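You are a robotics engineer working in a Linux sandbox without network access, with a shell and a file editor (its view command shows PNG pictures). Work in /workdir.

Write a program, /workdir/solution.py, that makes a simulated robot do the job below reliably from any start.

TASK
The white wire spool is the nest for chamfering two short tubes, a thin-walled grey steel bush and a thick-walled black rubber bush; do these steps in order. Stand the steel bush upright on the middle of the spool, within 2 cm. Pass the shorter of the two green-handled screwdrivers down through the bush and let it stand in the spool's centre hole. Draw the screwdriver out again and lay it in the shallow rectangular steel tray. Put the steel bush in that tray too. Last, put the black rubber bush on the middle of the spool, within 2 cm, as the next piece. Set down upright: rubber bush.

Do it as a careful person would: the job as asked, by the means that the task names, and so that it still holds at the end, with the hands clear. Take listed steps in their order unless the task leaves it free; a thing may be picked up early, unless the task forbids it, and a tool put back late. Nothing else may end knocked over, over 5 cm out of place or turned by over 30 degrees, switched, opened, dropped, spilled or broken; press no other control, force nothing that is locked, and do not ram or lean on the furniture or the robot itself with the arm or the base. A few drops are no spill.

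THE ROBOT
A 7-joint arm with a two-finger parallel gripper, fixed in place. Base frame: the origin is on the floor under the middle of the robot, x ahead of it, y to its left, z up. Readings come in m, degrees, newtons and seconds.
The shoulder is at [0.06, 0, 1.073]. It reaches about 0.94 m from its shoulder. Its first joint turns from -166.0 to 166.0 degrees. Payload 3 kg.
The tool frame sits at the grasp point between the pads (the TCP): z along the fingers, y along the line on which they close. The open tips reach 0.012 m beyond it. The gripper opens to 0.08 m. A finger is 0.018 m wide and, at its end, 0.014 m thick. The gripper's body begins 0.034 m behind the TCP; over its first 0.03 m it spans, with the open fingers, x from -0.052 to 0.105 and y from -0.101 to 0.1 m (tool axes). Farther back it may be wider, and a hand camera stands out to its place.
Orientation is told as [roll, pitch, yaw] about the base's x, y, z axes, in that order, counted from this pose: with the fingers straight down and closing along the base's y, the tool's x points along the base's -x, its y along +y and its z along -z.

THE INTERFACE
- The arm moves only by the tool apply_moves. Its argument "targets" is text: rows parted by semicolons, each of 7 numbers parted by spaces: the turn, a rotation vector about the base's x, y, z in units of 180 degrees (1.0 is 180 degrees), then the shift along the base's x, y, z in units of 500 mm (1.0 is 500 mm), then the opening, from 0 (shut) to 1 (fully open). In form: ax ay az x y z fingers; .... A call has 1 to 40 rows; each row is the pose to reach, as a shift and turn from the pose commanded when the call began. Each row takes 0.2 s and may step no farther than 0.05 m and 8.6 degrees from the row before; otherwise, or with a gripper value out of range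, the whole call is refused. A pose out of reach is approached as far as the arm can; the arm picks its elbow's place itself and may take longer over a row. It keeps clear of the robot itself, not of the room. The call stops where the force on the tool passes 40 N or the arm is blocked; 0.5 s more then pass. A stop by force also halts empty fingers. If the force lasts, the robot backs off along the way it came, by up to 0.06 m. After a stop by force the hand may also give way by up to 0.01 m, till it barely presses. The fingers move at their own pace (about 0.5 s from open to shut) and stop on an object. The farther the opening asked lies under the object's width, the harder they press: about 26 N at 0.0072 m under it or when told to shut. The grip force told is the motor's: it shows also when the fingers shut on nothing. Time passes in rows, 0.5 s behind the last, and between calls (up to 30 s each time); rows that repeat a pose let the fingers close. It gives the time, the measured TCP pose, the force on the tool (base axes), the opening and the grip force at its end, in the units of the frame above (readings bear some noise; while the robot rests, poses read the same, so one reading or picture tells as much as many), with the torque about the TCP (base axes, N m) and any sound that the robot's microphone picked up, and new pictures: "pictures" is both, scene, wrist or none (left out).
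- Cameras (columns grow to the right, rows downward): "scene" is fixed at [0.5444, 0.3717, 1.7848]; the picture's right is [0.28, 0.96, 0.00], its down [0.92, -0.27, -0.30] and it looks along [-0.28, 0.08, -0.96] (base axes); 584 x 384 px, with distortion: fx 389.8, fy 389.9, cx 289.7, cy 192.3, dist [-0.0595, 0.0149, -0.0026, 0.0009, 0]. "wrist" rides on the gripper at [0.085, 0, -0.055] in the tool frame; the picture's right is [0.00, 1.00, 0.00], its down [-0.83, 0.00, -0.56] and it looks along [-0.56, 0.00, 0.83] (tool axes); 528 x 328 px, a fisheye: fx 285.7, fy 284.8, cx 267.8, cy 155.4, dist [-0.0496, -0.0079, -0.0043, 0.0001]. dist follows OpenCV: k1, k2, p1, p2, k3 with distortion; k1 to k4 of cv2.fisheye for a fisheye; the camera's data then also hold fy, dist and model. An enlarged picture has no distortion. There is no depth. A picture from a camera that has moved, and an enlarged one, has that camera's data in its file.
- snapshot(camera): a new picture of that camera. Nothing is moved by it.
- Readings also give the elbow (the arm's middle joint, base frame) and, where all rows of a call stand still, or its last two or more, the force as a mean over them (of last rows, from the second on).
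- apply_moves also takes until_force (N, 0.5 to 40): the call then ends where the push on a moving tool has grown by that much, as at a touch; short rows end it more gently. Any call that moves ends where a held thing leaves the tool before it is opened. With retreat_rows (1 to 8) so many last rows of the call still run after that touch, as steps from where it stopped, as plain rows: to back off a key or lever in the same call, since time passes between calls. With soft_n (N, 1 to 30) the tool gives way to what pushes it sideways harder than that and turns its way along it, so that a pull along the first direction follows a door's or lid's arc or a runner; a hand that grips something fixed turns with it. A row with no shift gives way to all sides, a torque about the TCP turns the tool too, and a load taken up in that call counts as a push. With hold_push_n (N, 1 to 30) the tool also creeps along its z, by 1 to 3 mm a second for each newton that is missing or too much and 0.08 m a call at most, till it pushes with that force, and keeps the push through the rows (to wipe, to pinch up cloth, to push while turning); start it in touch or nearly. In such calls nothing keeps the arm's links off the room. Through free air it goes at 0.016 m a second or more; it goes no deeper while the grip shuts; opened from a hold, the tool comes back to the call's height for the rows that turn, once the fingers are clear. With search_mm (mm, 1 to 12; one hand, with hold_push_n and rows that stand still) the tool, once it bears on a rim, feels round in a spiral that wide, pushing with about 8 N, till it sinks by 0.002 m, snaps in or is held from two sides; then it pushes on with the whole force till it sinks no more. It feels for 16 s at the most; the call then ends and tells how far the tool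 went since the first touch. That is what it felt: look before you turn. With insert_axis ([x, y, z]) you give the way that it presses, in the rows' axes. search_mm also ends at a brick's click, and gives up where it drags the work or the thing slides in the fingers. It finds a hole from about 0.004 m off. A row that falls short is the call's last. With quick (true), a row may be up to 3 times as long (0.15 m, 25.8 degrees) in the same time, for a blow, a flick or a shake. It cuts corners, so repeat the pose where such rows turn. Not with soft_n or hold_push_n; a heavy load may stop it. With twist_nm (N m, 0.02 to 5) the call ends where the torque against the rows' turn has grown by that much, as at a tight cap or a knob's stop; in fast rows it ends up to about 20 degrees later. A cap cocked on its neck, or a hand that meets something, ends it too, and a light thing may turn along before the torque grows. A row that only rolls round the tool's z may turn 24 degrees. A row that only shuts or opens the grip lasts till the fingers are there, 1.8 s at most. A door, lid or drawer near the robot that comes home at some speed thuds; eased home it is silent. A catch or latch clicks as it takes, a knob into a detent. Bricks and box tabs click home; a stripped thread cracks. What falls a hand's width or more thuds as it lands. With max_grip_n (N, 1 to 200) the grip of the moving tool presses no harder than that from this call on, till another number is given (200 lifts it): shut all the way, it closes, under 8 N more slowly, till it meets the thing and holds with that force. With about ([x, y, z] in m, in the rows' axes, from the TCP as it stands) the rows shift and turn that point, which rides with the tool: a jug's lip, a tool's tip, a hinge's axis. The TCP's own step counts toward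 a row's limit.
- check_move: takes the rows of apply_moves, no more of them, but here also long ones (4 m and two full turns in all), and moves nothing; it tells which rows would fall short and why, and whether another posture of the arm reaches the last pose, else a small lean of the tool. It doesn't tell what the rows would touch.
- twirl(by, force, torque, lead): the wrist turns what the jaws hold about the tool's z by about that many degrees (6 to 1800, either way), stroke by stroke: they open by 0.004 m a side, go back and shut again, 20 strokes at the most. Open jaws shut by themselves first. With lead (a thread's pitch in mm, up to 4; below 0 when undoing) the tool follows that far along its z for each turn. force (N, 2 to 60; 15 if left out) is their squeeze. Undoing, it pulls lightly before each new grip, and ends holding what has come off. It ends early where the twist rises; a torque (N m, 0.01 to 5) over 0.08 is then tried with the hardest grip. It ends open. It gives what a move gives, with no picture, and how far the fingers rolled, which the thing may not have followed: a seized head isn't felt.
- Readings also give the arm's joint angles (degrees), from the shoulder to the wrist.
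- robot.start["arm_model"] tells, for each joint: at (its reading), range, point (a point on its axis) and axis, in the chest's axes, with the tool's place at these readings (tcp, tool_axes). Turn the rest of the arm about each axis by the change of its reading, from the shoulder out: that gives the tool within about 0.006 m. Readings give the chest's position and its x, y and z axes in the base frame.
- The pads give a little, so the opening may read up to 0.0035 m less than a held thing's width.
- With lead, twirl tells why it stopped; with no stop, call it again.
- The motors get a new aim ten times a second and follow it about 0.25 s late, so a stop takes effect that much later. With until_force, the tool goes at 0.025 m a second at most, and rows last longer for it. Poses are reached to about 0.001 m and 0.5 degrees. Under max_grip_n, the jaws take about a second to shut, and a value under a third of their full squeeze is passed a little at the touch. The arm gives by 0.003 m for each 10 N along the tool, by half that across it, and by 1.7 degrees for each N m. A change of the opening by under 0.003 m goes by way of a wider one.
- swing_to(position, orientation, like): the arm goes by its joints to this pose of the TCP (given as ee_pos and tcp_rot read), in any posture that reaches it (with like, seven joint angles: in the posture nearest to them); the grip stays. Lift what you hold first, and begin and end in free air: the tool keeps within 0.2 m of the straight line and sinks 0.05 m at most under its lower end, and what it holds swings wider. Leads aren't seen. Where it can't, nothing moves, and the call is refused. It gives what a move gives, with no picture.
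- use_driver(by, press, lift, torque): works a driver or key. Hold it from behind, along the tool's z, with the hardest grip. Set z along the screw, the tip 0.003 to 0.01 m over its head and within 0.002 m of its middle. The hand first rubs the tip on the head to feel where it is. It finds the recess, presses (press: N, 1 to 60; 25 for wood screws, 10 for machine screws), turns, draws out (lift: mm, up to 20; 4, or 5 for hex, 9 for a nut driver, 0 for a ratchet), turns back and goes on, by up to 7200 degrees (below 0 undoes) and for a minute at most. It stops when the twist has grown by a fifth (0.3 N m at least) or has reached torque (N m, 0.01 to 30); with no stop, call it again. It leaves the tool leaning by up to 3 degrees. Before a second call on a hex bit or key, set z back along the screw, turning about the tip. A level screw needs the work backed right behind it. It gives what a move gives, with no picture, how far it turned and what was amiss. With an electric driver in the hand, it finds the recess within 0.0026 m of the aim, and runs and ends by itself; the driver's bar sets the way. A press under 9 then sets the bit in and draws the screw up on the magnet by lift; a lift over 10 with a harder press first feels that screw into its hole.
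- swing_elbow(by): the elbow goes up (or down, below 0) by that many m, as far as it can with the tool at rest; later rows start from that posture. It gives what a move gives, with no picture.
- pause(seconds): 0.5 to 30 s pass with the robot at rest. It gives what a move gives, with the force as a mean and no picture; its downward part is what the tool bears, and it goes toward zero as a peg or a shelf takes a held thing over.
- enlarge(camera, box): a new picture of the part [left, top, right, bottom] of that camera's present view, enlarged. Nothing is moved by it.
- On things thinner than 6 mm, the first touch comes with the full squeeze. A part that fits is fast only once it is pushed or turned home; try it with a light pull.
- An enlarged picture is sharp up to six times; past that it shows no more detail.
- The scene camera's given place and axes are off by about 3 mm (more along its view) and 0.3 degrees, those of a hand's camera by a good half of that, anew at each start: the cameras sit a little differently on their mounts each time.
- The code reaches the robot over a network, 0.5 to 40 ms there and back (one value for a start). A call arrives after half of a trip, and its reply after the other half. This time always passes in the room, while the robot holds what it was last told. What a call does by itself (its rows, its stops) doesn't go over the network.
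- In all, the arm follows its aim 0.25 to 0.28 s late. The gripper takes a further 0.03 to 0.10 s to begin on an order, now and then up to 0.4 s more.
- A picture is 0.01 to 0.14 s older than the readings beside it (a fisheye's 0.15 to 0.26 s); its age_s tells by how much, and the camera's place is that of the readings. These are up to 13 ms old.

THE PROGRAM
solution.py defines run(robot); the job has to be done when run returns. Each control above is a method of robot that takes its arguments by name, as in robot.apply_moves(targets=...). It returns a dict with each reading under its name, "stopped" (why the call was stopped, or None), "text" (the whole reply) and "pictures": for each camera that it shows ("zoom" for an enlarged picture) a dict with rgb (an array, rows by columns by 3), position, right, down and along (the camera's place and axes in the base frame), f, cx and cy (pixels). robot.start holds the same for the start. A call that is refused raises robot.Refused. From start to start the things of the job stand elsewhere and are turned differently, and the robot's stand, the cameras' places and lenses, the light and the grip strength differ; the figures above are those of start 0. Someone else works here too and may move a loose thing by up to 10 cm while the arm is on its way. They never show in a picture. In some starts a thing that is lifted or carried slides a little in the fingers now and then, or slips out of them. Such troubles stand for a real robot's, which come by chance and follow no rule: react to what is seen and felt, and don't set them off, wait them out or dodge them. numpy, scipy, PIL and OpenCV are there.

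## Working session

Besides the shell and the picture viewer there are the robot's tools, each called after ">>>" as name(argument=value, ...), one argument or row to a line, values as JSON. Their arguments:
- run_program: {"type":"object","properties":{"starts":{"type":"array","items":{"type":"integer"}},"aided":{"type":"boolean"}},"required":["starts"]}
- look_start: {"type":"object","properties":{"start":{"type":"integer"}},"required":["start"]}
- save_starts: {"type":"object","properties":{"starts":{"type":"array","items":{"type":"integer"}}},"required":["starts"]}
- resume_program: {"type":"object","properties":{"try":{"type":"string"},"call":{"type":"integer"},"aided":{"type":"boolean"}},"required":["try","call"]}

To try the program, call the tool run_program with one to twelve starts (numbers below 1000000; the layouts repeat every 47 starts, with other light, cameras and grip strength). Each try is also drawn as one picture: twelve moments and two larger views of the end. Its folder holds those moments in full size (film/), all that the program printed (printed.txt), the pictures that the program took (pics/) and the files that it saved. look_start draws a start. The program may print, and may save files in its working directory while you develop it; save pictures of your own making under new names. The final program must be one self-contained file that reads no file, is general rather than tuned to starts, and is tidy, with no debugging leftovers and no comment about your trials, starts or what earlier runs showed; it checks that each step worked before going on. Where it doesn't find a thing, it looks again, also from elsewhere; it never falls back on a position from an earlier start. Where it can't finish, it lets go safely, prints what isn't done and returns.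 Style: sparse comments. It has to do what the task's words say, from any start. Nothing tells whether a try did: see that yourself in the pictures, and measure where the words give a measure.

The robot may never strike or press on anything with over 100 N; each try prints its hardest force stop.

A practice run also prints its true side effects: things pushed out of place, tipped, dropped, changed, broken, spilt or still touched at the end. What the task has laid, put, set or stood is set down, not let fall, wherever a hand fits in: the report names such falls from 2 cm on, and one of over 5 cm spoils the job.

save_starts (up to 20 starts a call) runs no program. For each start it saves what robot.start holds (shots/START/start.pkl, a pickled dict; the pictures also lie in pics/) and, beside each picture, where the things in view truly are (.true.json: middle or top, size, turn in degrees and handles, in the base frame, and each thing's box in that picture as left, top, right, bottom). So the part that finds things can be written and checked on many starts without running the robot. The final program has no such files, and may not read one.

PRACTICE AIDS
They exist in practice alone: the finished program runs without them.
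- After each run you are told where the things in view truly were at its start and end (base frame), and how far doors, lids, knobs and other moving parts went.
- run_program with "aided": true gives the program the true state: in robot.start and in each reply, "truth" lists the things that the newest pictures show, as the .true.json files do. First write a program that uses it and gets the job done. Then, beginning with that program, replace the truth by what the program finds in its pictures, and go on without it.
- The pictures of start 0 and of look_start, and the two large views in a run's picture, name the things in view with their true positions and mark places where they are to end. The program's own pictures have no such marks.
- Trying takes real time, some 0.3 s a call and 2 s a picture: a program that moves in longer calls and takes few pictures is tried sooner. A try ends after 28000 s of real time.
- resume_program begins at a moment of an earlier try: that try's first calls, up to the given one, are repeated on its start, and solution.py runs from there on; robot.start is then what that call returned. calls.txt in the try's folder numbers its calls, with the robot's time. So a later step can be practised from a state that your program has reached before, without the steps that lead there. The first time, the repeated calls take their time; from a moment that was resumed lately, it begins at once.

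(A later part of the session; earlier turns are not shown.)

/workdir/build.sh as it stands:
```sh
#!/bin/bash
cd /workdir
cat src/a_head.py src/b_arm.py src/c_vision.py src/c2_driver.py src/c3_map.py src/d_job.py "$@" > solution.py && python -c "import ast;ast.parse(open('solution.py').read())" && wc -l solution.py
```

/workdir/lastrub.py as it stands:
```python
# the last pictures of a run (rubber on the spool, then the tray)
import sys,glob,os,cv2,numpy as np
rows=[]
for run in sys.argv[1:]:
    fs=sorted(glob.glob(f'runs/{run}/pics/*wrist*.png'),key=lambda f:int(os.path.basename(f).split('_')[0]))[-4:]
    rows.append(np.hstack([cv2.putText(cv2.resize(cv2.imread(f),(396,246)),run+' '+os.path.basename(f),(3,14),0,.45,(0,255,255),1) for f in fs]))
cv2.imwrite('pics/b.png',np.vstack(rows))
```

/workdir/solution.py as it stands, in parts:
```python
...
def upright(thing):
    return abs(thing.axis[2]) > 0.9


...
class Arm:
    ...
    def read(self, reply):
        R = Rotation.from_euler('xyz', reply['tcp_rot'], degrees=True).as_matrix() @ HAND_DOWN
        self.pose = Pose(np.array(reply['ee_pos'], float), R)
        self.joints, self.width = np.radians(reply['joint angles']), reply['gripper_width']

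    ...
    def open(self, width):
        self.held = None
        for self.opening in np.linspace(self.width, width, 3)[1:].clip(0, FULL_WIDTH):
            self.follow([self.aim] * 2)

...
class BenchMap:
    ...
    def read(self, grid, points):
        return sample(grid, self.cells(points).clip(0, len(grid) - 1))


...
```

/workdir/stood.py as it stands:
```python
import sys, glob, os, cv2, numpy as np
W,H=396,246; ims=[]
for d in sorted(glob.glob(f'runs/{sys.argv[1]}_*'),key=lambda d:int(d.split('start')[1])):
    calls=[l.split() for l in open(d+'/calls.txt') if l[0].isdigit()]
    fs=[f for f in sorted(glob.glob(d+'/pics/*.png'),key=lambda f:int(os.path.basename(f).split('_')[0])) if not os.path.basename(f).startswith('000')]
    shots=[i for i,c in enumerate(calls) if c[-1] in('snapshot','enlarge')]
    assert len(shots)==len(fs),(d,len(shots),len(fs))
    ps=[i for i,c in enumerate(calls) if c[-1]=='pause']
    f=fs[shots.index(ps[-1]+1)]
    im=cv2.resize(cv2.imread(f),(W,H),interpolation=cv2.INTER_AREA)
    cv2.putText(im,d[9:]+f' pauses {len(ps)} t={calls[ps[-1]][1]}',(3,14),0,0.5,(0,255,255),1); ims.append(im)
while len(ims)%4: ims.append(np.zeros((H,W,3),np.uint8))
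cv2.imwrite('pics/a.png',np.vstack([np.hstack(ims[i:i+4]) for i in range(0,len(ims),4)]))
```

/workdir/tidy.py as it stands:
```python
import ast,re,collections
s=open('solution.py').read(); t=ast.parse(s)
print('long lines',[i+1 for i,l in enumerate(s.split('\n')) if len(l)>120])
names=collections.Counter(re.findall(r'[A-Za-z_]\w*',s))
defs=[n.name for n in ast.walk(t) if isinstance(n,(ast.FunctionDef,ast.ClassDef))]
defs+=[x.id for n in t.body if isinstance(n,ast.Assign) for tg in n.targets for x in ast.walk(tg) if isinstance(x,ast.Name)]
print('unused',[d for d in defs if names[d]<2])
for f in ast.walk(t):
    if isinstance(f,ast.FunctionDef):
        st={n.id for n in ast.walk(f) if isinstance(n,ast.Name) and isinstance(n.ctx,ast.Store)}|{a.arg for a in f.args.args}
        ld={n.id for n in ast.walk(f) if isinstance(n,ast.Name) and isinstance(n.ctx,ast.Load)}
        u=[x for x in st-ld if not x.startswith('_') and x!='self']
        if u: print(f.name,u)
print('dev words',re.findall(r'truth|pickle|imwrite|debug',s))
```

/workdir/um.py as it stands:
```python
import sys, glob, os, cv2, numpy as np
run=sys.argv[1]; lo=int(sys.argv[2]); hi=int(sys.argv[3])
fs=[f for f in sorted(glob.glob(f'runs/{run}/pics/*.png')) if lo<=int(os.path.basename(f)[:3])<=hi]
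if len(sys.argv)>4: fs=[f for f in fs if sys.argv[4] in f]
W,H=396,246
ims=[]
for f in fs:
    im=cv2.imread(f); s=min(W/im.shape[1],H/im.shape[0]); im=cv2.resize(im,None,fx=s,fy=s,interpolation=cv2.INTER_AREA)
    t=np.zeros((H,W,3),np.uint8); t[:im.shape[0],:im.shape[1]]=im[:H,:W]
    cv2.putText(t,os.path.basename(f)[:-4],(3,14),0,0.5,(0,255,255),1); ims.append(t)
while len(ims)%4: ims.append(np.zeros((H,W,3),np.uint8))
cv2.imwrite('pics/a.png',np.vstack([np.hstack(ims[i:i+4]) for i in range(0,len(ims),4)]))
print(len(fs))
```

```bash
cd /workdir && ./build.sh && python tidy.py && diff old/final_040.py solution.py; cp solution.py old/final_044.py; rm -rf old/src_044; cp -r src old/src_044
```

```text
1955 solution.py
long lines []
unused []
dev words []
28c28
< FULL_WIDTH = 0.08
---
> PINCH_WIDTH, FULL_WIDTH = 0.052, 0.08
304a305,313
>     def relocate(self, by):
>         """Shut the fingers on what is between them, take it along just over its floor, and let go."""
>         start, width, self.opening = self.aim, self.opening, 0.0
>         self.follow([start] * 4)
>         lifted = raised(start, 0.006)
>         self.follow(between(start, lifted, 0.003) + between(lifted, shifted(lifted, by), 0.005), until_force=8.0)
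>         self.lower(start.p[2], self.aim.p[2])
>         self.open(width)
> 
652c661,662
<     silhouette = [arc(near, tube.outer, limb, 2 * np.pi - limb, 20), arc(far, tube.outer, -limb, limb, 14),
---
>     rim = np.where(np.abs(ahead) < tube.height / 2, [-limb, limb], [limb, 2 * np.pi - limb])
>     silhouette = [arc(near, tube.outer, *rim, 20), arc(far, tube.outer, -limb, limb, 14),
674c684
<     def score(x, blur):
---
>     def score(x, blur=0.0004):
677,679c687
<     best = np.array([*point[:2], 80.0][:2 + lying])
<     for reach, count, turns, blur in ((0.015, 11, np.arange(-80, 90, 20), 0.0018),
<                                       (0.0036, 7 if lying else 13, np.arange(-12, 13, 6), 0.0006)):
---
>     def search(start, reach, count, turns, blur):
681,685c689,701
<         grid = best + np.stack(np.meshgrid(*[ticks, ticks, turns][:len(best)]), -1).reshape(-1, len(best))
<         best = grid[np.argmax(score(grid, blur))]
<     best = climb(lambda x: score(x, 0.0004), best, [0.0004, 0.0004, 2][:len(best)], 2)
<     centres, axes = resting_bush(tube, best[None], floor)
<     return Thing(centres[0], axes[0])
---
>         grid = start + np.stack(np.meshgrid(*[ticks, ticks, turns][:len(start)]), -1).reshape(-1, len(start))
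>         return grid[np.argmax(score(grid, blur))]
> 
>     def refine(start):
>         near = search(start, 0.0036, 13, np.arange(-12, 13, 6), 0.0006)
>         return climb(score, near, [0.0004, 0.0004, 2][:len(near)], 2)
> 
>     rough = search(np.array([*point[:2], 80.0][:2 + lying]), 0.015, 11, np.arange(-80, 90, 20), 0.0018)
>     # Seen from the side, a bush is nearly square and also fits roughly when turned by a right angle.
>     fits = np.array([refine(start) for start in ([rough, rough + [0, 0, 90]] if lying else [rough])])
>     centres, axes = resting_bush(tube, fits, floor)
>     best = np.argmax(score(fits))
>     return Thing(centres[best], axes[best])
1193a1210
> GRASP_TILTS = (0, 12, 24, 35, 45, -15, -25)
1274,1275c1291,1292
<     def best_drag(self, name, grasps):
<         """The slide over its floor after which the thing is easiest to take, and the cost of both."""
---
>     def best_shift(self, name, grasps, rolling):
>         """The shift over its floor after which the thing is easiest to take, and the cost of both."""
1284c1301
<         if not upright(thing):
---
>         if rolling:
1289a1307,1310
>     def rate_along(self, poses, shift, name, width):
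>         ratings = [self.rate([shifted(pose, part * shift) for pose in poses], name, width) for part in (0, 0.5, 1)]
>         return ratings[0][0], np.max([cost for _, cost in ratings], 0)
> 
1446c1467
<         for tilt in (0, 12, 24, 35, 45, -15, -25):
---
>         for tilt in GRASP_TILTS:
1480c1501
<         self.failures = self.detours = self.drags = 0
---
>         self.failures = self.detours = self.shifts = 0
1647,1651c1668,1677
<     def drag_clear(self, name, grasps):
<         """Where other things hinder every grasp, slide the thing into the open under the shut fingertips."""
<         arm, plan, (centre, axis) = self.arm, self.plan, self.things[name]
<         hindrance = plan.hindrance(grasps, name).min()
<         if hindrance < 5 or self.on_the_spool(name):
---
>     def pinch_clear(self, name, grasps, worth):
>         """Pinch the lying bush at whatever angle there is room for, and lay it down again in the open."""
>         arm, plan, centre = self.arm, self.plan, self.things[name].centre
>         shift, later = plan.best_shift(name, grasps, False)
>         low = at_height(centre, floor_under(self.things, centre) + 0.003)
>         pinches = [Pose(low + finger_reach(R, PINCH_WIDTH) * UP, R) for tilt in GRASP_TILTS
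>                    for R in (hand_axes(azimuth, tilt) for azimuth in range(0, 360, 15))]
>         joints, cost = plan.rate_along(pinches, shift, name, PINCH_WIDTH)
>         cost += plan.snagging(pinches, name)
>         if later + cost.min() / 2 > worth or cost.min() > WORST_COST:
1653,1654c1679,1692
<         shift, later = plan.best_drag(name, grasps[::len(grasps) // 60 + 1])
<         top = centre + half_height(name, axis) * UP
---
>         arm.opening = PINCH_WIDTH
>         pinch = plan.reach(pinches, joints, plan.ranked(joints, cost), 0.05)
>         arm.settle(raised(pinch, 0.05))
>         if arm.lower(pinch.p[2], pinch.p[2] + 0.004, 4.0) and arm.pose.p[2] > pinch.p[2] + 0.003:
>             plan.blocked.append(pinch)
>         else:
>             arm.relocate(shift)
>         return True
> 
>     def drag_clear(self, name, grasps, worth):
>         """Slide the thing into the open under the shut fingertips."""
>         arm, plan, thing = self.arm, self.plan, self.things[name]
>         shift, later = plan.best_shift(name, grasps, not upright(thing))
>         top = thing.centre + half_height(name, thing.axis) * UP
1658,1660c1696,1697
<         joints, cost = plan.rate(presses, name, 0.0)
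<         cost = np.maximum(cost, plan.rate([shifted(pose, shift) for pose in presses], name, 0.0)[1])
<         if later + cost.min() / 2 + self.drags > hindrance or cost.min() > WORST_COST:
---
>         joints, cost = plan.rate_along(presses, shift, name, 0.0)
>         if later + cost.min() / 2 > worth or cost.min() > WORST_COST:
1662c1699
<         self.drags, arm.opening = self.drags + 1, 0.0
---
>         arm.opening = 0.0
1669c1706,1718
<         arm.rise(0.04, 0.005)
---
>         return True
> 
>     def bring_clear(self, name, grasps):
>         """Where other things hinder every grasp, move the thing first; True if that was tried."""
>         hindrance = self.plan.hindrance(grasps, name).min()
>         if hindrance < 5 or self.on_the_spool(name):
>             return False
>         # Rubber tips over rather than slide.
>         ways = [self.pinch_clear] * (name == 'rubber' and not upright(self.things[name])) + [self.drag_clear]
>         if not any(way(name, grasps[::len(grasps) // 60 + 1], hindrance - self.shifts) for way in ways):
>             return False
>         self.shifts += 1
>         self.arm.rise(0.04, 0.005)
1684c1733
<             if self.drag_clear(name, [poses[i] for i in np.flatnonzero(np.isfinite(cost))] or poses):
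---
>             if self.bring_clear(name, [poses[i] for i in np.flatnonzero(np.isfinite(cost))] or poses):
```

```bash
cd /workdir && python - <<'EOF'
p='src/d_job.py'; s=open(p).read()
s=s.replace('''        # Rubber tips over rather than slide.
        ways = [self.pinch_clear] * (name == 'rubber' and not upright(self.things[name])) + [self.drag_clear]
''','''        lying_rubber = name == 'rubber' and not upright(self.things[name])
        ways = [self.pinch_clear, self.drag_clear] if lying_rubber else [self.drag_clear]
''')
s=s.replace('"""Pinch the lying bush at whatever angle there is room for, and lay it down again in the open."""','"""Pinch a lying bush that will not slide at whatever angle there is room for, and move it into the open."""')
open(p,'w').write(s)
EOF
./build.sh && python tidy.py && cp solution.py old/final_044.py && rm -rf old/src_044 && cp -r src old/src_044
```

```text
1955 solution.py
long lines []
unused []
dev words []
```

>>> run_program(
  starts=[389,390,391,392,393,394,395,396,397,398,399,400],
)

```text
start 389: the program ran to its end; ended at 257 s after 182 calls; force stops 0; side effects: none; picture: runs/044_start389/film.png
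truly, at the start (base frame, m): steel bush middle [0.589, 0.284, 0.77], turned -113.0 degrees; winding wire spool middle [0.52, 0.089, 0.788], turned 54.0 degrees; short screwdriver middle [0.499, 0.358, 0.77], turned 173.0 degrees; parts tray top [0.864, 0.122, 0.764], turned 90.0 degrees; hard rubber bush middle [0.512, -0.122, 0.773], turned -126.0 degrees; winding wire middle [0.561, 0.063, 0.766]
truly, at the end (base frame, m): steel bush middle [0.902, 0.157, 0.774], turned 36.0 degrees; winding wire spool middle [0.52, 0.089, 0.788], turned 54.0 degrees; short screwdriver middle [0.862, 0.093, 0.774], turned -65.0 degrees; parts tray top [0.864, 0.122, 0.764], turned 90.0 degrees; hard rubber bush middle [0.52, 0.09, 0.829], turned -95.0 degrees; parts tray middle [0.864, 0.122, 0.772], turned 90.0 degrees; finned motor housing middle [1.092, 0.165, 0.827], turned 90.0 degrees; slot insulating paper middle [1.0, 0.038, 0.76], its own corners [[1.046, 0.023, 0.76], [1.005, 0.086, 0.76], [0.954, 0.053, 0.76], [0.995, -0.01, 0.76]], 100% lying open; thin screwdriver middle [0.971, 0.326, 0.766], turned -143.0 degrees; leather wallet middle [1.028, -0.062, 0.774], turned 76.0 degrees; plastic tub middle [0.85, -0.16, 0.803], turned 90.0 degrees; hexagonal pot middle [0.993, 0.415, 0.78], turned 96.0 degrees; winding wire middle [0.561, 0.063, 0.766]; combination pliers handle middle [0.92, 0.507, 0.767], turned to 0.0 degrees (shut 0.0, open 32.0); old fan top cover middle [1.153, 0.418, 0.817], turned 90.0 degrees; combination pliers middle [0.901, 0.514, 0.767], turned -144.0 degrees
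truly, parts that move: combination pliers handle turns from 0 (shut) to 32 (open) degrees: 0 at the start, 0 to 0 on the way, 0 at the end

start 390: the program ran to its end; ended at 285 s after 218 calls; force stops 0; side effects: none; picture: runs/044_start390/film.png
truly, at the start (base frame, m): steel bush middle [0.583, 0.46, 0.77], turned 169.0 degrees; winding wire spool middle [0.589, 0.23, 0.788], turned 116.0 degrees; short screwdriver middle [0.46, 0.46, 0.77], turned -54.0 degrees; parts tray top [0.771, 0.046, 0.764], turned 89.0 degrees; hard rubber bush middle [0.582, 0.069, 0.773], turned -132.0 degrees
truly, at the end (base frame, m): steel bush middle [0.735, 0.085, 0.774], turned 74.0 degrees; winding wire spool middle [0.589, 0.231, 0.788], turned 116.0 degrees; short screwdriver middle [0.774, 0.046, 0.774], turned -116.0 degrees; parts tray top [0.771, 0.046, 0.764], turned 89.0 degrees; hard rubber bush middle [0.589, 0.232, 0.829], turned -117.0 degrees; parts tray middle [0.771, 0.046, 0.772], turned 89.0 degrees; winding wire middle [0.649, 0.249, 0.766]; slot insulating paper middle [0.95, -0.012, 0.76], its own corners [[0.996, -0.027, 0.76], [0.955, 0.036, 0.76], [0.904, 0.003, 0.76], [0.945, -0.059, 0.76]], 100% lying open; finned motor housing middle [1.042, 0.115, 0.827], turned 90.0 degrees; thin screwdriver middle [0.921, 0.276, 0.766], turned -143.0 degrees; plastic tub middle [0.8, -0.21, 0.803], turned 90.0 degrees; leather wallet middle [0.978, -0.112, 0.774], turned 76.0 degrees; hexagonal pot middle [0.943, 0.365, 0.78], turned 96.0 degrees; combination pliers handle middle [0.869, 0.458, 0.767], turned to 0.0 degrees (shut 0.0, open 32.0); combination pliers middle [0.851, 0.464, 0.767], turned -144.0 degrees
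truly, parts that move: combination pliers handle turns from 0 (shut) to 32 (open) degrees: 0 at the start, 0 to 0 on the way, 0 at the end; tare key slides from 0 (shut) to 2 (open) mm: -0 at the start, -0 to -0 on the way, -0 at the end
the short screwdriver slipped out of the fingers; trying again

start 391: the program ran to its end; ended at 316 s after 210 calls; force stops 0; side effects: none; picture: runs/044_start391/film.png
truly, at the start (base frame, m): steel bush middle [0.198, 0.754, 0.77], turned -63.0 degrees; winding wire spool middle [0.154, 0.602, 0.787], turned -143.0 degrees; short screwdriver middle [-0.008, 0.761, 0.77], turned -86.0 degrees; parts tray top [0.387, 0.699, 0.764], turned 113.0 degrees; hard rubber bush middle [0.313, 0.433, 0.773], turned -106.0 degrees; winding wire middle [0.182, 0.707, 0.776]
truly, at the end (base frame, m): steel bush middle [0.341, 0.716, 0.774], turned -144.0 degrees; winding wire spool middle [0.154, 0.602, 0.787], turned -143.0 degrees; short screwdriver middle [0.39, 0.698, 0.774], turned 88.0 degrees; parts tray top [0.387, 0.699, 0.764], turned 113.0 degrees; hard rubber bush middle [0.154, 0.603, 0.828], turned -106.0 degrees; parts tray middle [0.387, 0.699, 0.772], turned 113.0 degrees; winding wire middle [0.182, 0.707, 0.776]; thin screwdriver middle [0.421, 0.952, 0.766], turned -98.0 degrees; finned motor housing middle [0.62, 0.924, 0.827], turned 135.0 degrees; slot insulating paper middle [0.645, 0.769, 0.76], its own corners [[0.688, 0.791, 0.76], [0.614, 0.806, 0.76], [0.602, 0.748, 0.76], [0.675, 0.732, 0.76]], 100% lying open; hexagonal pot middle [0.373, 1.031, 0.78], turned 141.0 degrees; grey fan top cover middle [0.132, 1.011, 0.833], turned 175.0 degrees; grey fan stator middle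 [0.132, 1.011, 0.853], turned 175.0 degrees; combination pliers handle middle [0.256, 1.044, 0.767], turned to 0.0 degrees (shut 0.0, open 32.0); grey fan bottom cover middle [0.132, 1.011, 0.794], turned 175.0 degrees; combination pliers middle [0.238, 1.036, 0.767], turned -99.0 degrees
truly, parts that move: combination pliers handle turns from 0 (shut) to 32 (open) degrees: 0 at the start, 0 to 0 on the way, 0 at the end; tare key slides from 0 (shut) to 2 (open) mm: -0 at the start, -0 to -0 on the way, -0 at the end

start 392: the program ran to its end; ended at 331 s after 231 calls; force stops 0; side effects: none; picture: runs/044_start392/film.png
truly, at the start (base frame, m): steel bush middle [0.421, 0.318, 0.77], turned 148.0 degrees; winding wire spool middle [0.585, 0.337, 0.788], turned 116.0 degrees; short screwdriver middle [0.474, 0.564, 0.77], turned 168.0 degrees; parts tray top [0.76, 0.057, 0.764], turned -170.0 degrees; hard rubber bush middle [0.55, 0.082, 0.773], turned -24.0 degrees
truly, at the end (base frame, m): steel bush middle [0.792, 0.099, 0.774], turned 110.0 degrees; winding wire spool middle [0.585, 0.337, 0.788], turned 117.0 degrees; short screwdriver middle [0.762, 0.054, 0.774], turned -15.0 degrees; parts tray top [0.76, 0.057, 0.764], turned -170.0 degrees; hard rubber bush middle [0.585, 0.336, 0.829], turned -13.0 degrees; parts tray middle [0.76, 0.057, 0.772], turned -170.0 degrees; plastic tub middle [0.8, -0.11, 0.803], turned 90.0 degrees; slot insulating paper middle [0.95, 0.088, 0.76], its own corners [[0.996, 0.073, 0.76], [0.955, 0.136, 0.76], [0.904, 0.103, 0.76], [0.945, 0.04, 0.76]], 100% lying open; leather wallet middle [0.978, -0.012, 0.774], turned 76.0 degrees; finned motor housing middle [1.042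, 0.215, 0.827], turned 90.0 degrees; winding wire middle [0.618, 0.365, 0.766]; thin screwdriver middle [0.921, 0.376, 0.766], turned -143.0 degrees; burnt fan stator middle [1.06, -0.17, 0.837], turned 110.0 degrees; burnt fan bottom cover middle [1.06, -0.17, 0.778], turned 110.0 degrees
truly, parts that move: combination pliers handle turns from 0 (shut) to 32 (open) degrees: 0 at the start, 0 to 0 on the way, 0 at the end; tare key slides from 0 (shut) to 2 (open) mm: -0 at the start, -0 to -0 on the way, -0 at the end
the screwdriver did not go through the bush into the hole; trying again

start 393: the program ran to its end; ended at 249 s after 179 calls; force stops 0; side effects: none; picture: runs/044_start393/film.png
truly, at the start (base frame, m): steel bush middle [0.057, 0.875, 0.77], turned 179.0 degrees; winding wire spool middle [0.326, 0.486, 0.787], turned -137.0 degrees; short screwdriver middle [0.026, 0.738, 0.77], turned 19.0 degrees; parts tray top [0.505, 0.723, 0.764], turned -3.0 degrees; hard rubber bush middle [0.559, 0.486, 0.773], turned 5.0 degrees; winding wire middle [0.344, 0.594, 0.776]
truly, at the end (base frame, m): steel bush middle [0.54, 0.685, 0.774], turned -94.0 degrees; winding wire spool middle [0.326, 0.486, 0.787], turned -137.0 degrees; short screwdriver middle [0.506, 0.723, 0.774], turned 23.0 degrees; parts tray top [0.505, 0.723, 0.764], turned -3.0 degrees; hard rubber bush middle [0.327, 0.485, 0.828], turned 19.0 degrees; parts tray middle [0.505, 0.723, 0.772], turned -3.0 degrees; winding wire middle [0.344, 0.594, 0.776]; plastic tub middle [0.714, 0.559, 0.803], turned 135.0 degrees; slot insulating paper middle [0.68, 0.805, 0.76], its own corners [[0.723, 0.826, 0.76], [0.65, 0.842, 0.76], [0.637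, 0.783, 0.76], [0.711, 0.768, 0.76]], 100% lying open; leather wallet middle [0.771, 0.753, 0.774], turned 121.0 degrees; finned motor housing middle [0.655, 0.959, 0.827], turned 135.0 degrees; thin screwdriver middle [0.456, 0.988, 0.766], turned -98.0 degrees
truly, parts that move: combination pliers handle turns from 0 (shut) to 32 (open) degrees: 0 at the start, 0 to 0 on the way, 0 at the end; tare key slides from 0 (shut) to 2 (open) mm: -0 at the start, -0 to -0 on the way, -0 at the end

start 394: the program ran to its end; ended at 340 s after 256 calls; force stops 0; side effects: none; picture: runs/044_start394/film.png
truly, at the start (base frame, m): steel bush middle [0.173, 0.556, 0.77], turned -173.0 degrees; winding wire spool middle [0.359, 0.541, 0.787], turned 23.0 degrees; short screwdriver middle [0.299, 0.663, 0.77], turned -132.0 degrees; parts tray top [0.573, 0.672, 0.764], turned 147.0 degrees; hard rubber bush middle [0.433, 0.468, 0.773], turned -56.0 degrees; winding wire middle [0.271, 0.578, 0.794]
truly, at the end (base frame, m): steel bush middle [0.584, 0.625, 0.774], turned -128.0 degrees; winding wire spool middle [0.359, 0.541, 0.787], turned 23.0 degrees; short screwdriver middle [0.594, 0.662, 0.774], turned -8.0 degrees; parts tray top [0.573, 0.672, 0.764], turned 147.0 degrees; hard rubber bush middle [0.36, 0.546, 0.828], turned -53.0 degrees; parts tray middle [0.573, 0.672, 0.772], turned 147.0 degrees; slot insulating paper middle [0.716, 0.769, 0.76], its own corners [[0.758, 0.791, 0.76], [0.685, 0.806, 0.76], [0.673, 0.748, 0.76], [0.746, 0.732, 0.76]], 100% lying open; plastic tub middle [0.75, 0.523, 0.803], turned 135.0 degrees; finned motor housing middle [0.691, 0.924, 0.827], turned 135.0 degrees; leather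 wallet middle [0.806, 0.718, 0.774], turned 121.0 degrees; thin screwdriver middle [0.491, 0.952, 0.766], turned -98.0 degrees; hexagonal pot middle [0.444, 1.031, 0.78], turned 141.0 degrees
truly, parts that move: combination pliers handle turns from 0 (shut) to 32 (open) degrees: 0 at the start, 0 to 0 on the way, 0 at the end
the rubber bush slipped out of the fingers; trying again
the rubber bush slipped out of the fingers; trying again

start 395: the program ran to its end; ended at 351 s after 250 calls; force stops 0; side effects: none; picture: runs/044_start395/film.png
truly, at the start (base frame, m): steel bush middle [0.509, 0.52, 0.77], turned -43.0 degrees; winding wire spool middle [0.207, 0.647, 0.787], turned 169.0 degrees; short screwdriver middle [0.31, 0.523, 0.77], turned -50.0 degrees; parts tray top [0.598, 0.684, 0.764], turned 137.0 degrees; hard rubber bush middle [0.495, 0.284, 0.773], turned -36.0 degrees
truly, at the end (base frame, m): steel bush middle [0.573, 0.707, 0.774], turned 118.0 degrees; winding wire spool middle [0.207, 0.647, 0.787], turned 169.0 degrees; short screwdriver middle [0.617, 0.665, 0.774], turned 7.0 degrees; parts tray top [0.598, 0.684, 0.764], turned 137.0 degrees; hard rubber bush middle [0.207, 0.657, 0.828], turned -56.0 degrees; parts tray middle [0.598, 0.684, 0.772], turned 137.0 degrees; slot insulating paper middle [0.751, 0.734, 0.76], its own corners [[0.794, 0.756, 0.76], [0.72, 0.771, 0.76], [0.708, 0.712, 0.76], [0.781, 0.697, 0.76]], 100% lying open; finned motor housing middle [0.726, 0.888, 0.827], turned 135.0 degrees; leather wallet middle [0.842, 0.683, 0.774], turned 121.0 degrees; winding wire middle [0.336, 0.693, 0.775]; thin screwdriver middle [0.527, 0.917, 0.766], turned -98.0 degrees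; hexagonal pot middle [0.479, 0.996, 0.78], turned 141.0 degrees; burnt fan stator middle [1.011, 0.629, 0.837], turned 155.0 degrees
truly, parts that move: combination pliers handle turns from 0 (shut) to 32 (open) degrees: 0 at the start, 0 to 0 on the way, 0 at the end
the rubber bush slipped out of the fingers; trying again

start 396: the program ran to its end; ended at 298 s after 217 calls; force stops 0; side effects: none; picture: runs/044_start396/film.png
truly, at the start (base frame, m): steel bush middle [0.277, 0.697, 0.77], turned 155.0 degrees; winding wire spool middle [0.378, 0.422, 0.787], turned -155.0 degrees; short screwdriver middle [0.157, 0.619, 0.77], turned -94.0 degrees; parts tray top [0.596, 0.647, 0.764], turned -65.0 degrees; hard rubber bush middle [0.368, 0.564, 0.773], turned 102.0 degrees; winding wire middle [0.438, 0.52, 0.776]
truly, at the end (base frame, m): steel bush middle [0.546, 0.665, 0.774], turned -10.0 degrees; winding wire spool middle [0.378, 0.422, 0.787], turned -155.0 degrees; short screwdriver middle [0.593, 0.648, 0.774], turned 90.0 degrees; parts tray top [0.596, 0.647, 0.764], turned -65.0 degrees; hard rubber bush middle [0.379, 0.422, 0.828], turned 101.0 degrees; parts tray middle [0.596, 0.647, 0.772], turned -65.0 degrees; winding wire middle [0.438, 0.52, 0.776]; slot insulating paper middle [0.751, 0.734, 0.76], its own corners [[0.794, 0.756, 0.76], [0.72, 0.771, 0.76], [0.708, 0.712, 0.76], [0.781, 0.697, 0.76]], 100% lying open; plastic tub middle [0.785, 0.488, 0.803], turned 135.0 degrees; finned motor housing middle [0.726, 0.888, 0.827], turned 135.0 degrees; leather wallet middle [0.842, 0.683, 0.774], turned 121.0 degrees; thin screwdriver middle [0.527, 0.917, 0.766], turned -98.0 degrees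; hexagonal pot middle [0.479, 0.996, 0.78], turned 141.0 degrees
truly, parts that move: combination pliers handle turns from 0 (shut) to 32 (open) degrees: 0 at the start, 0 to 0 on the way, 0 at the end; tare key slides from 0 (shut) to 2 (open) mm: -0 at the start, -0 to -0 on the way, -0 at the end
the steel bush slipped out of the fingers; trying again

start 397: the program ran to its end; ended at 366 s after 267 calls; force stops 0; side effects: none; picture: runs/044_start397/film.png
truly, at the start (base frame, m): steel bush middle [0.263, 0.519, 0.77], turned 145.0 degrees; winding wire spool middle [0.382, 0.538, 0.789], turned 131.0 degrees; short screwdriver middle [0.144, 0.723, 0.77], turned 7.0 degrees; parts tray top [0.53, 0.672, 0.764], turned 135.0 degrees; hard rubber bush middle [0.276, 0.457, 0.773], turned -94.0 degrees
truly, at the end (base frame, m): steel bush middle [0.508, 0.696, 0.774], turned 40.0 degrees; winding wire spool middle [0.382, 0.538, 0.789], turned 131.0 degrees; short screwdriver middle [0.552, 0.652, 0.774], turned 5.0 degrees; parts tray top [0.53, 0.672, 0.764], turned 135.0 degrees; parts tray middle [0.53, 0.672, 0.772], turned 135.0 degrees; winding wire middle [0.391, 0.566, 0.768]; slot insulating paper middle [0.68, 0.805, 0.76], its own corners [[0.723, 0.826, 0.76], [0.65, 0.842, 0.76], [0.637, 0.783, 0.76], [0.711, 0.768, 0.76]], 100% lying open; plastic tub middle [0.714, 0.559, 0.803], turned 135.0 degrees; finned motor housing middle [0.655, 0.959, 0.827], turned 135.0 degrees; leather wallet middle [0.771, 0.753, 0.774], turned 121.0 degrees; thin screwdriver middle [0.456, 0.988, 0.766], turned -98.0 degrees; hexagonal pot middle [0.409, 1.066, 0.78], turned 141.0 degrees
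truly, parts that move: combination pliers handle turns from 0 (shut) to 32 (open) degrees: 0 at the start, 0 to 0 on the way, 0 at the end
the screwdriver did not go through the bush into the hole; trying again
the screwdriver did not go through the bush into the hole; trying again
the screwdriver did not go through the bush into the hole; trying again

start 398: the program ran to its end; ended at 260 s after 196 calls; force stops 0; side effects: none; picture: runs/044_start398/film.png
truly, at the start (base frame, m): steel bush middle [0.137, 0.573, 0.77], turned 95.0 degrees; winding wire spool middle [0.312, 0.509, 0.788], turned 66.0 degrees; short screwdriver middle [0.076, 0.542, 0.77], turned -37.0 degrees; parts tray top [0.499, 0.62, 0.764], turned -48.0 degrees; hard rubber bush middle [0.363, 0.328, 0.773], turned 4.0 degrees; winding wire middle [0.35, 0.498, 0.765]; plastic tub middle [0.643, 0.488, 0.803], turned 135.0 degrees; parts tray middle [0.499, 0.62, 0.772], turned -48.0 degrees
truly, at the end (base frame, m): steel bush middle [0.493, 0.569, 0.774], turned -42.0 degrees; winding wire spool middle [0.312, 0.509, 0.788], turned 66.0 degrees; short screwdriver middle [0.497, 0.619, 0.774], turned -23.0 degrees; parts tray top [0.499, 0.62, 0.764], turned -48.0 degrees; hard rubber bush middle [0.31, 0.51, 0.829], turned 33.0 degrees; parts tray middle [0.499, 0.62, 0.772], turned -48.0 degrees; plastic tub middle [0.643, 0.488, 0.803], turned 135.0 degrees; winding wire middle [0.35, 0.498, 0.765]; slot insulating paper middle [0.609, 0.734, 0.76], its own corners [[0.652, 0.756, 0.76], [0.579, 0.771, 0.76], [0.567, 0.712, 0.76], [0.64, 0.697, 0.76]], 100% lying open; leather wallet middle [0.7, 0.683, 0.774], turned 121.0 degrees; finned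 motor housing middle [0.585, 0.888, 0.827], turned 135.0 degrees; burnt fan stator middle [0.87, 0.629, 0.837], turned 155.0 degrees; burnt fan bottom cover middle [0.87, 0.629, 0.778], turned 155.0 degrees
truly, parts that move: combination pliers handle turns from 0 (shut) to 32 (open) degrees: 0 at the start, 0 to 0 on the way, 0 at the end
the short screwdriver slipped out of the fingers; trying again

start 399: the program ran to its end; ended at 316 s after 231 calls; force stops 0; side effects: none; picture: runs/044_start399/film.png
truly, at the start (base frame, m): steel bush middle [0.247, 0.513, 0.77], turned -57.0 degrees; winding wire spool middle [0.079, 0.629, 0.787], turned -171.0 degrees; short screwdriver middle [-0.003, 0.747, 0.77], turned -160.0 degrees; parts tray top [0.429, 0.661, 0.764], turned 173.0 degrees; hard rubber bush middle [0.332, 0.395, 0.773], turned -105.0 degrees; winding wire middle [0.162, 0.71, 0.776]; parts tray middle [0.429, 0.661, 0.772], turned 173.0 degrees
truly, at the end (base frame, m): steel bush middle [0.461, 0.617, 0.774], turned -153.0 degrees; winding wire spool middle [0.079, 0.629, 0.787], turned -171.0 degrees; short screwdriver middle [0.429, 0.661, 0.774], turned 18.0 degrees; parts tray top [0.429, 0.661, 0.764], turned 173.0 degrees; hard rubber bush middle [0.077, 0.63, 0.828], turned -73.0 degrees; parts tray middle [0.429, 0.661, 0.772], turned 173.0 degrees; plastic tub middle [0.643, 0.488, 0.803], turned 135.0 degrees; slot insulating paper middle [0.609, 0.734, 0.76], its own corners [[0.652, 0.756, 0.76], [0.579, 0.771, 0.76], [0.567, 0.712, 0.76], [0.64, 0.697, 0.76]], 100% lying open; leather wallet middle [0.7, 0.683, 0.774], turned 121.0 degrees; finned motor housing middle [0.585, 0.888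, 0.827], turned 135.0 degrees; winding wire middle [0.162, 0.71, 0.776]; thin screwdriver middle [0.385, 0.917, 0.766], turned -98.0 degrees
truly, parts that move: combination pliers handle turns from 0 (shut) to 32 (open) degrees: 0 at the start, 0 to 0 on the way, 0 at the end; tare key slides from 0 (shut) to 2 (open) mm: -0 at the start, -0 to -0 on the way, -0 at the end
the screwdriver did not go through the bush into the hole; trying again

start 400: the program ran to its end; ended at 247 s after 187 calls; force stops 0; side effects: none; picture: runs/044_start400/film.png
truly, at the start (base frame, m): steel bush middle [0.173, 0.8, 0.77], turned 151.0 degrees; winding wire spool middle [0.467, 0.471, 0.787], turned 161.0 degrees; short screwdriver middle [0.244, 0.621, 0.77], turned -46.0 degrees; parts tray top [0.548, 0.713, 0.764], turned -137.0 degrees; hard rubber bush middle [0.632, 0.293, 0.773], turned -67.0 degrees; winding wire middle [0.531, 0.528, 0.778]
truly, at the end (base frame, m): steel bush middle [0.519, 0.636, 0.774], turned 50.0 degrees; winding wire spool middle [0.467, 0.471, 0.787], turned 161.0 degrees; short screwdriver middle [0.546, 0.712, 0.774], turned 43.0 degrees; parts tray top [0.546, 0.711, 0.764], turned -137.0 degrees; hard rubber bush middle [0.468, 0.472, 0.828], turned -38.0 degrees; winding wire middle [0.531, 0.528, 0.778]; parts tray middle [0.546, 0.711, 0.772], turned -137.0 degrees; slot insulating paper middle [0.751, 0.734, 0.76], its own corners [[0.794, 0.756, 0.76], [0.72, 0.771, 0.76], [0.708, 0.712, 0.76], [0.781, 0.697, 0.76]], 100% lying open; finned motor housing middle [0.726, 0.888, 0.827], turned 135.0 degrees; plastic tub middle [0.785, 0.488, 0.803], turned 135.0 degrees; thin screwdriver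 middle [0.527, 0.917, 0.766], turned -98.0 degrees; leather wallet middle [0.842, 0.683, 0.774], turned 121.0 degrees; hexagonal pot middle [0.479, 0.996, 0.78], turned 141.0 degrees
truly, parts that move: combination pliers handle turns from 0 (shut) to 32 (open) degrees: 0 at the start, 0 to 0 on the way, 0 at the end; tare key slides from 0 (shut) to 2 (open) mm: -0 at the start, -0 to -0 on the way, -0 at the end
```

```bash
cd /workdir && python stood.py 044 && python lastrub.py 044_start397 044_start395
```

```text
(no output)
```

View /workdir/pics/a.png

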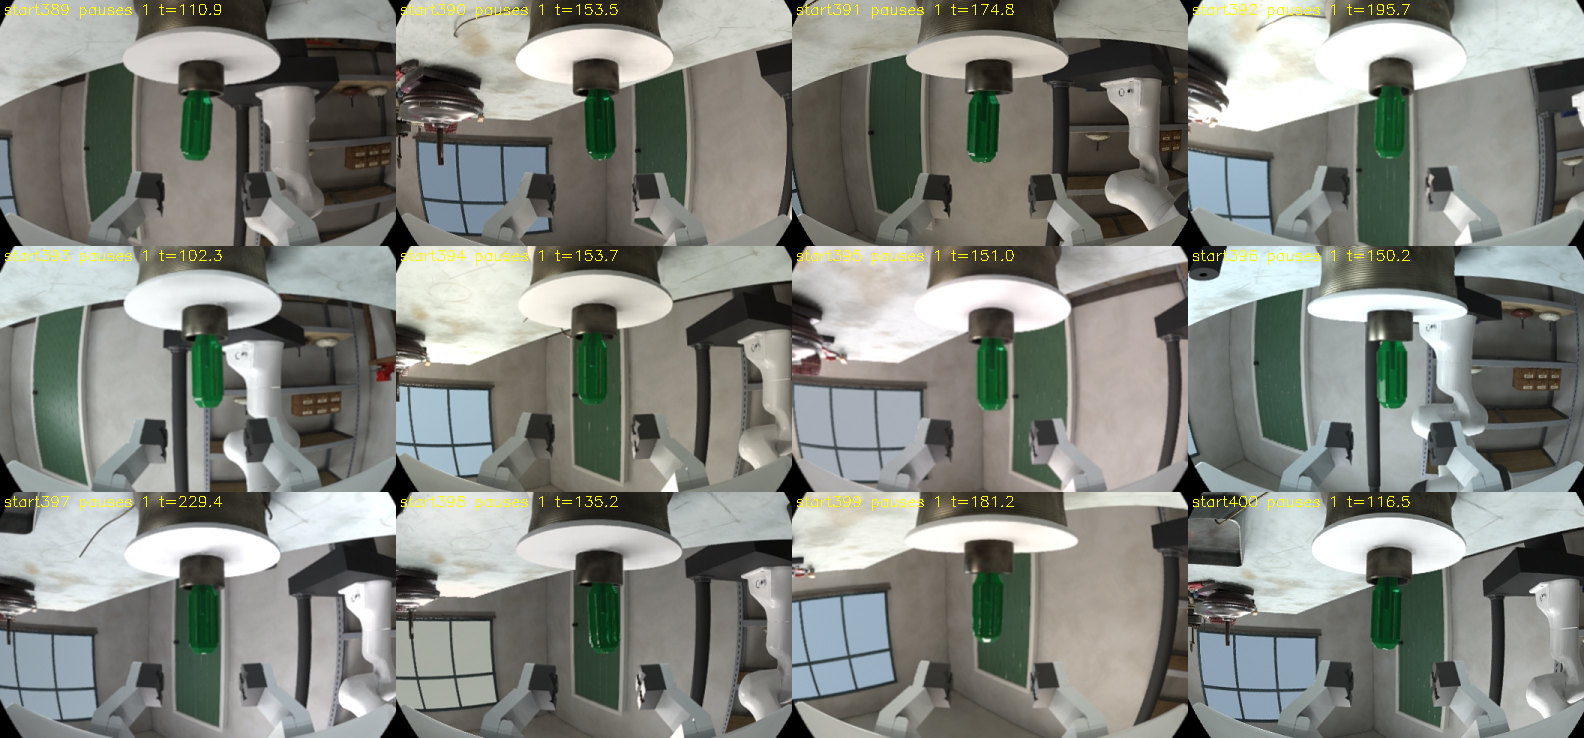

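View /workdir/pics/b.png

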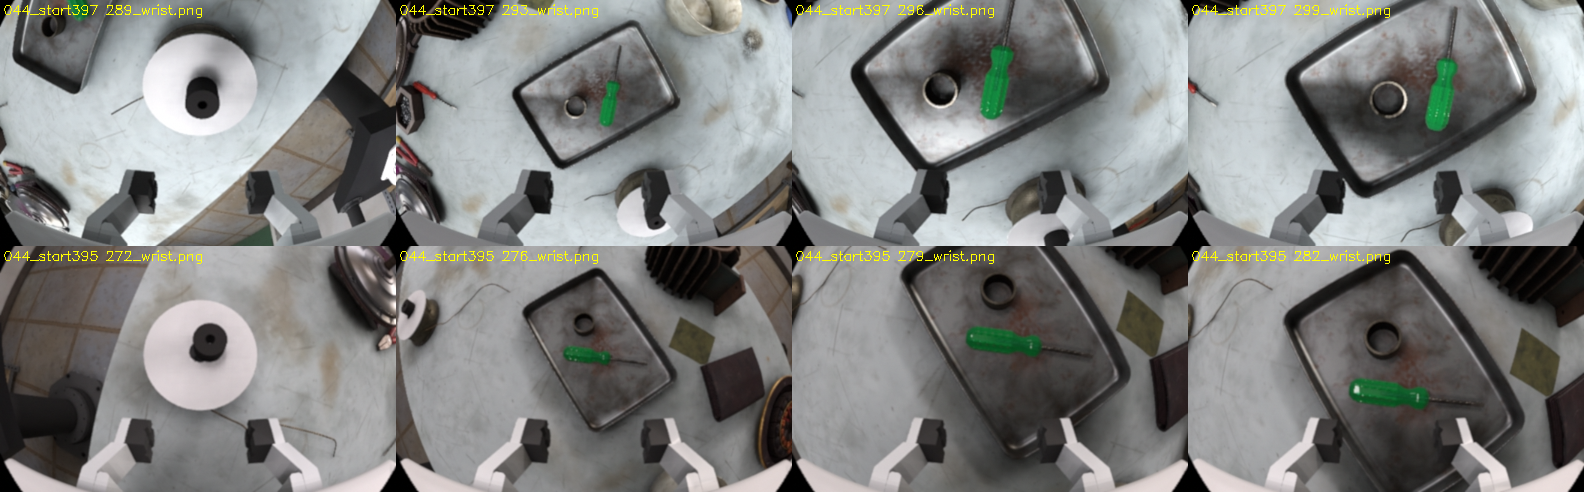

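```bash
cd /workdir && python um.py 044_start397 40 190 wrist
```

```text
16
```

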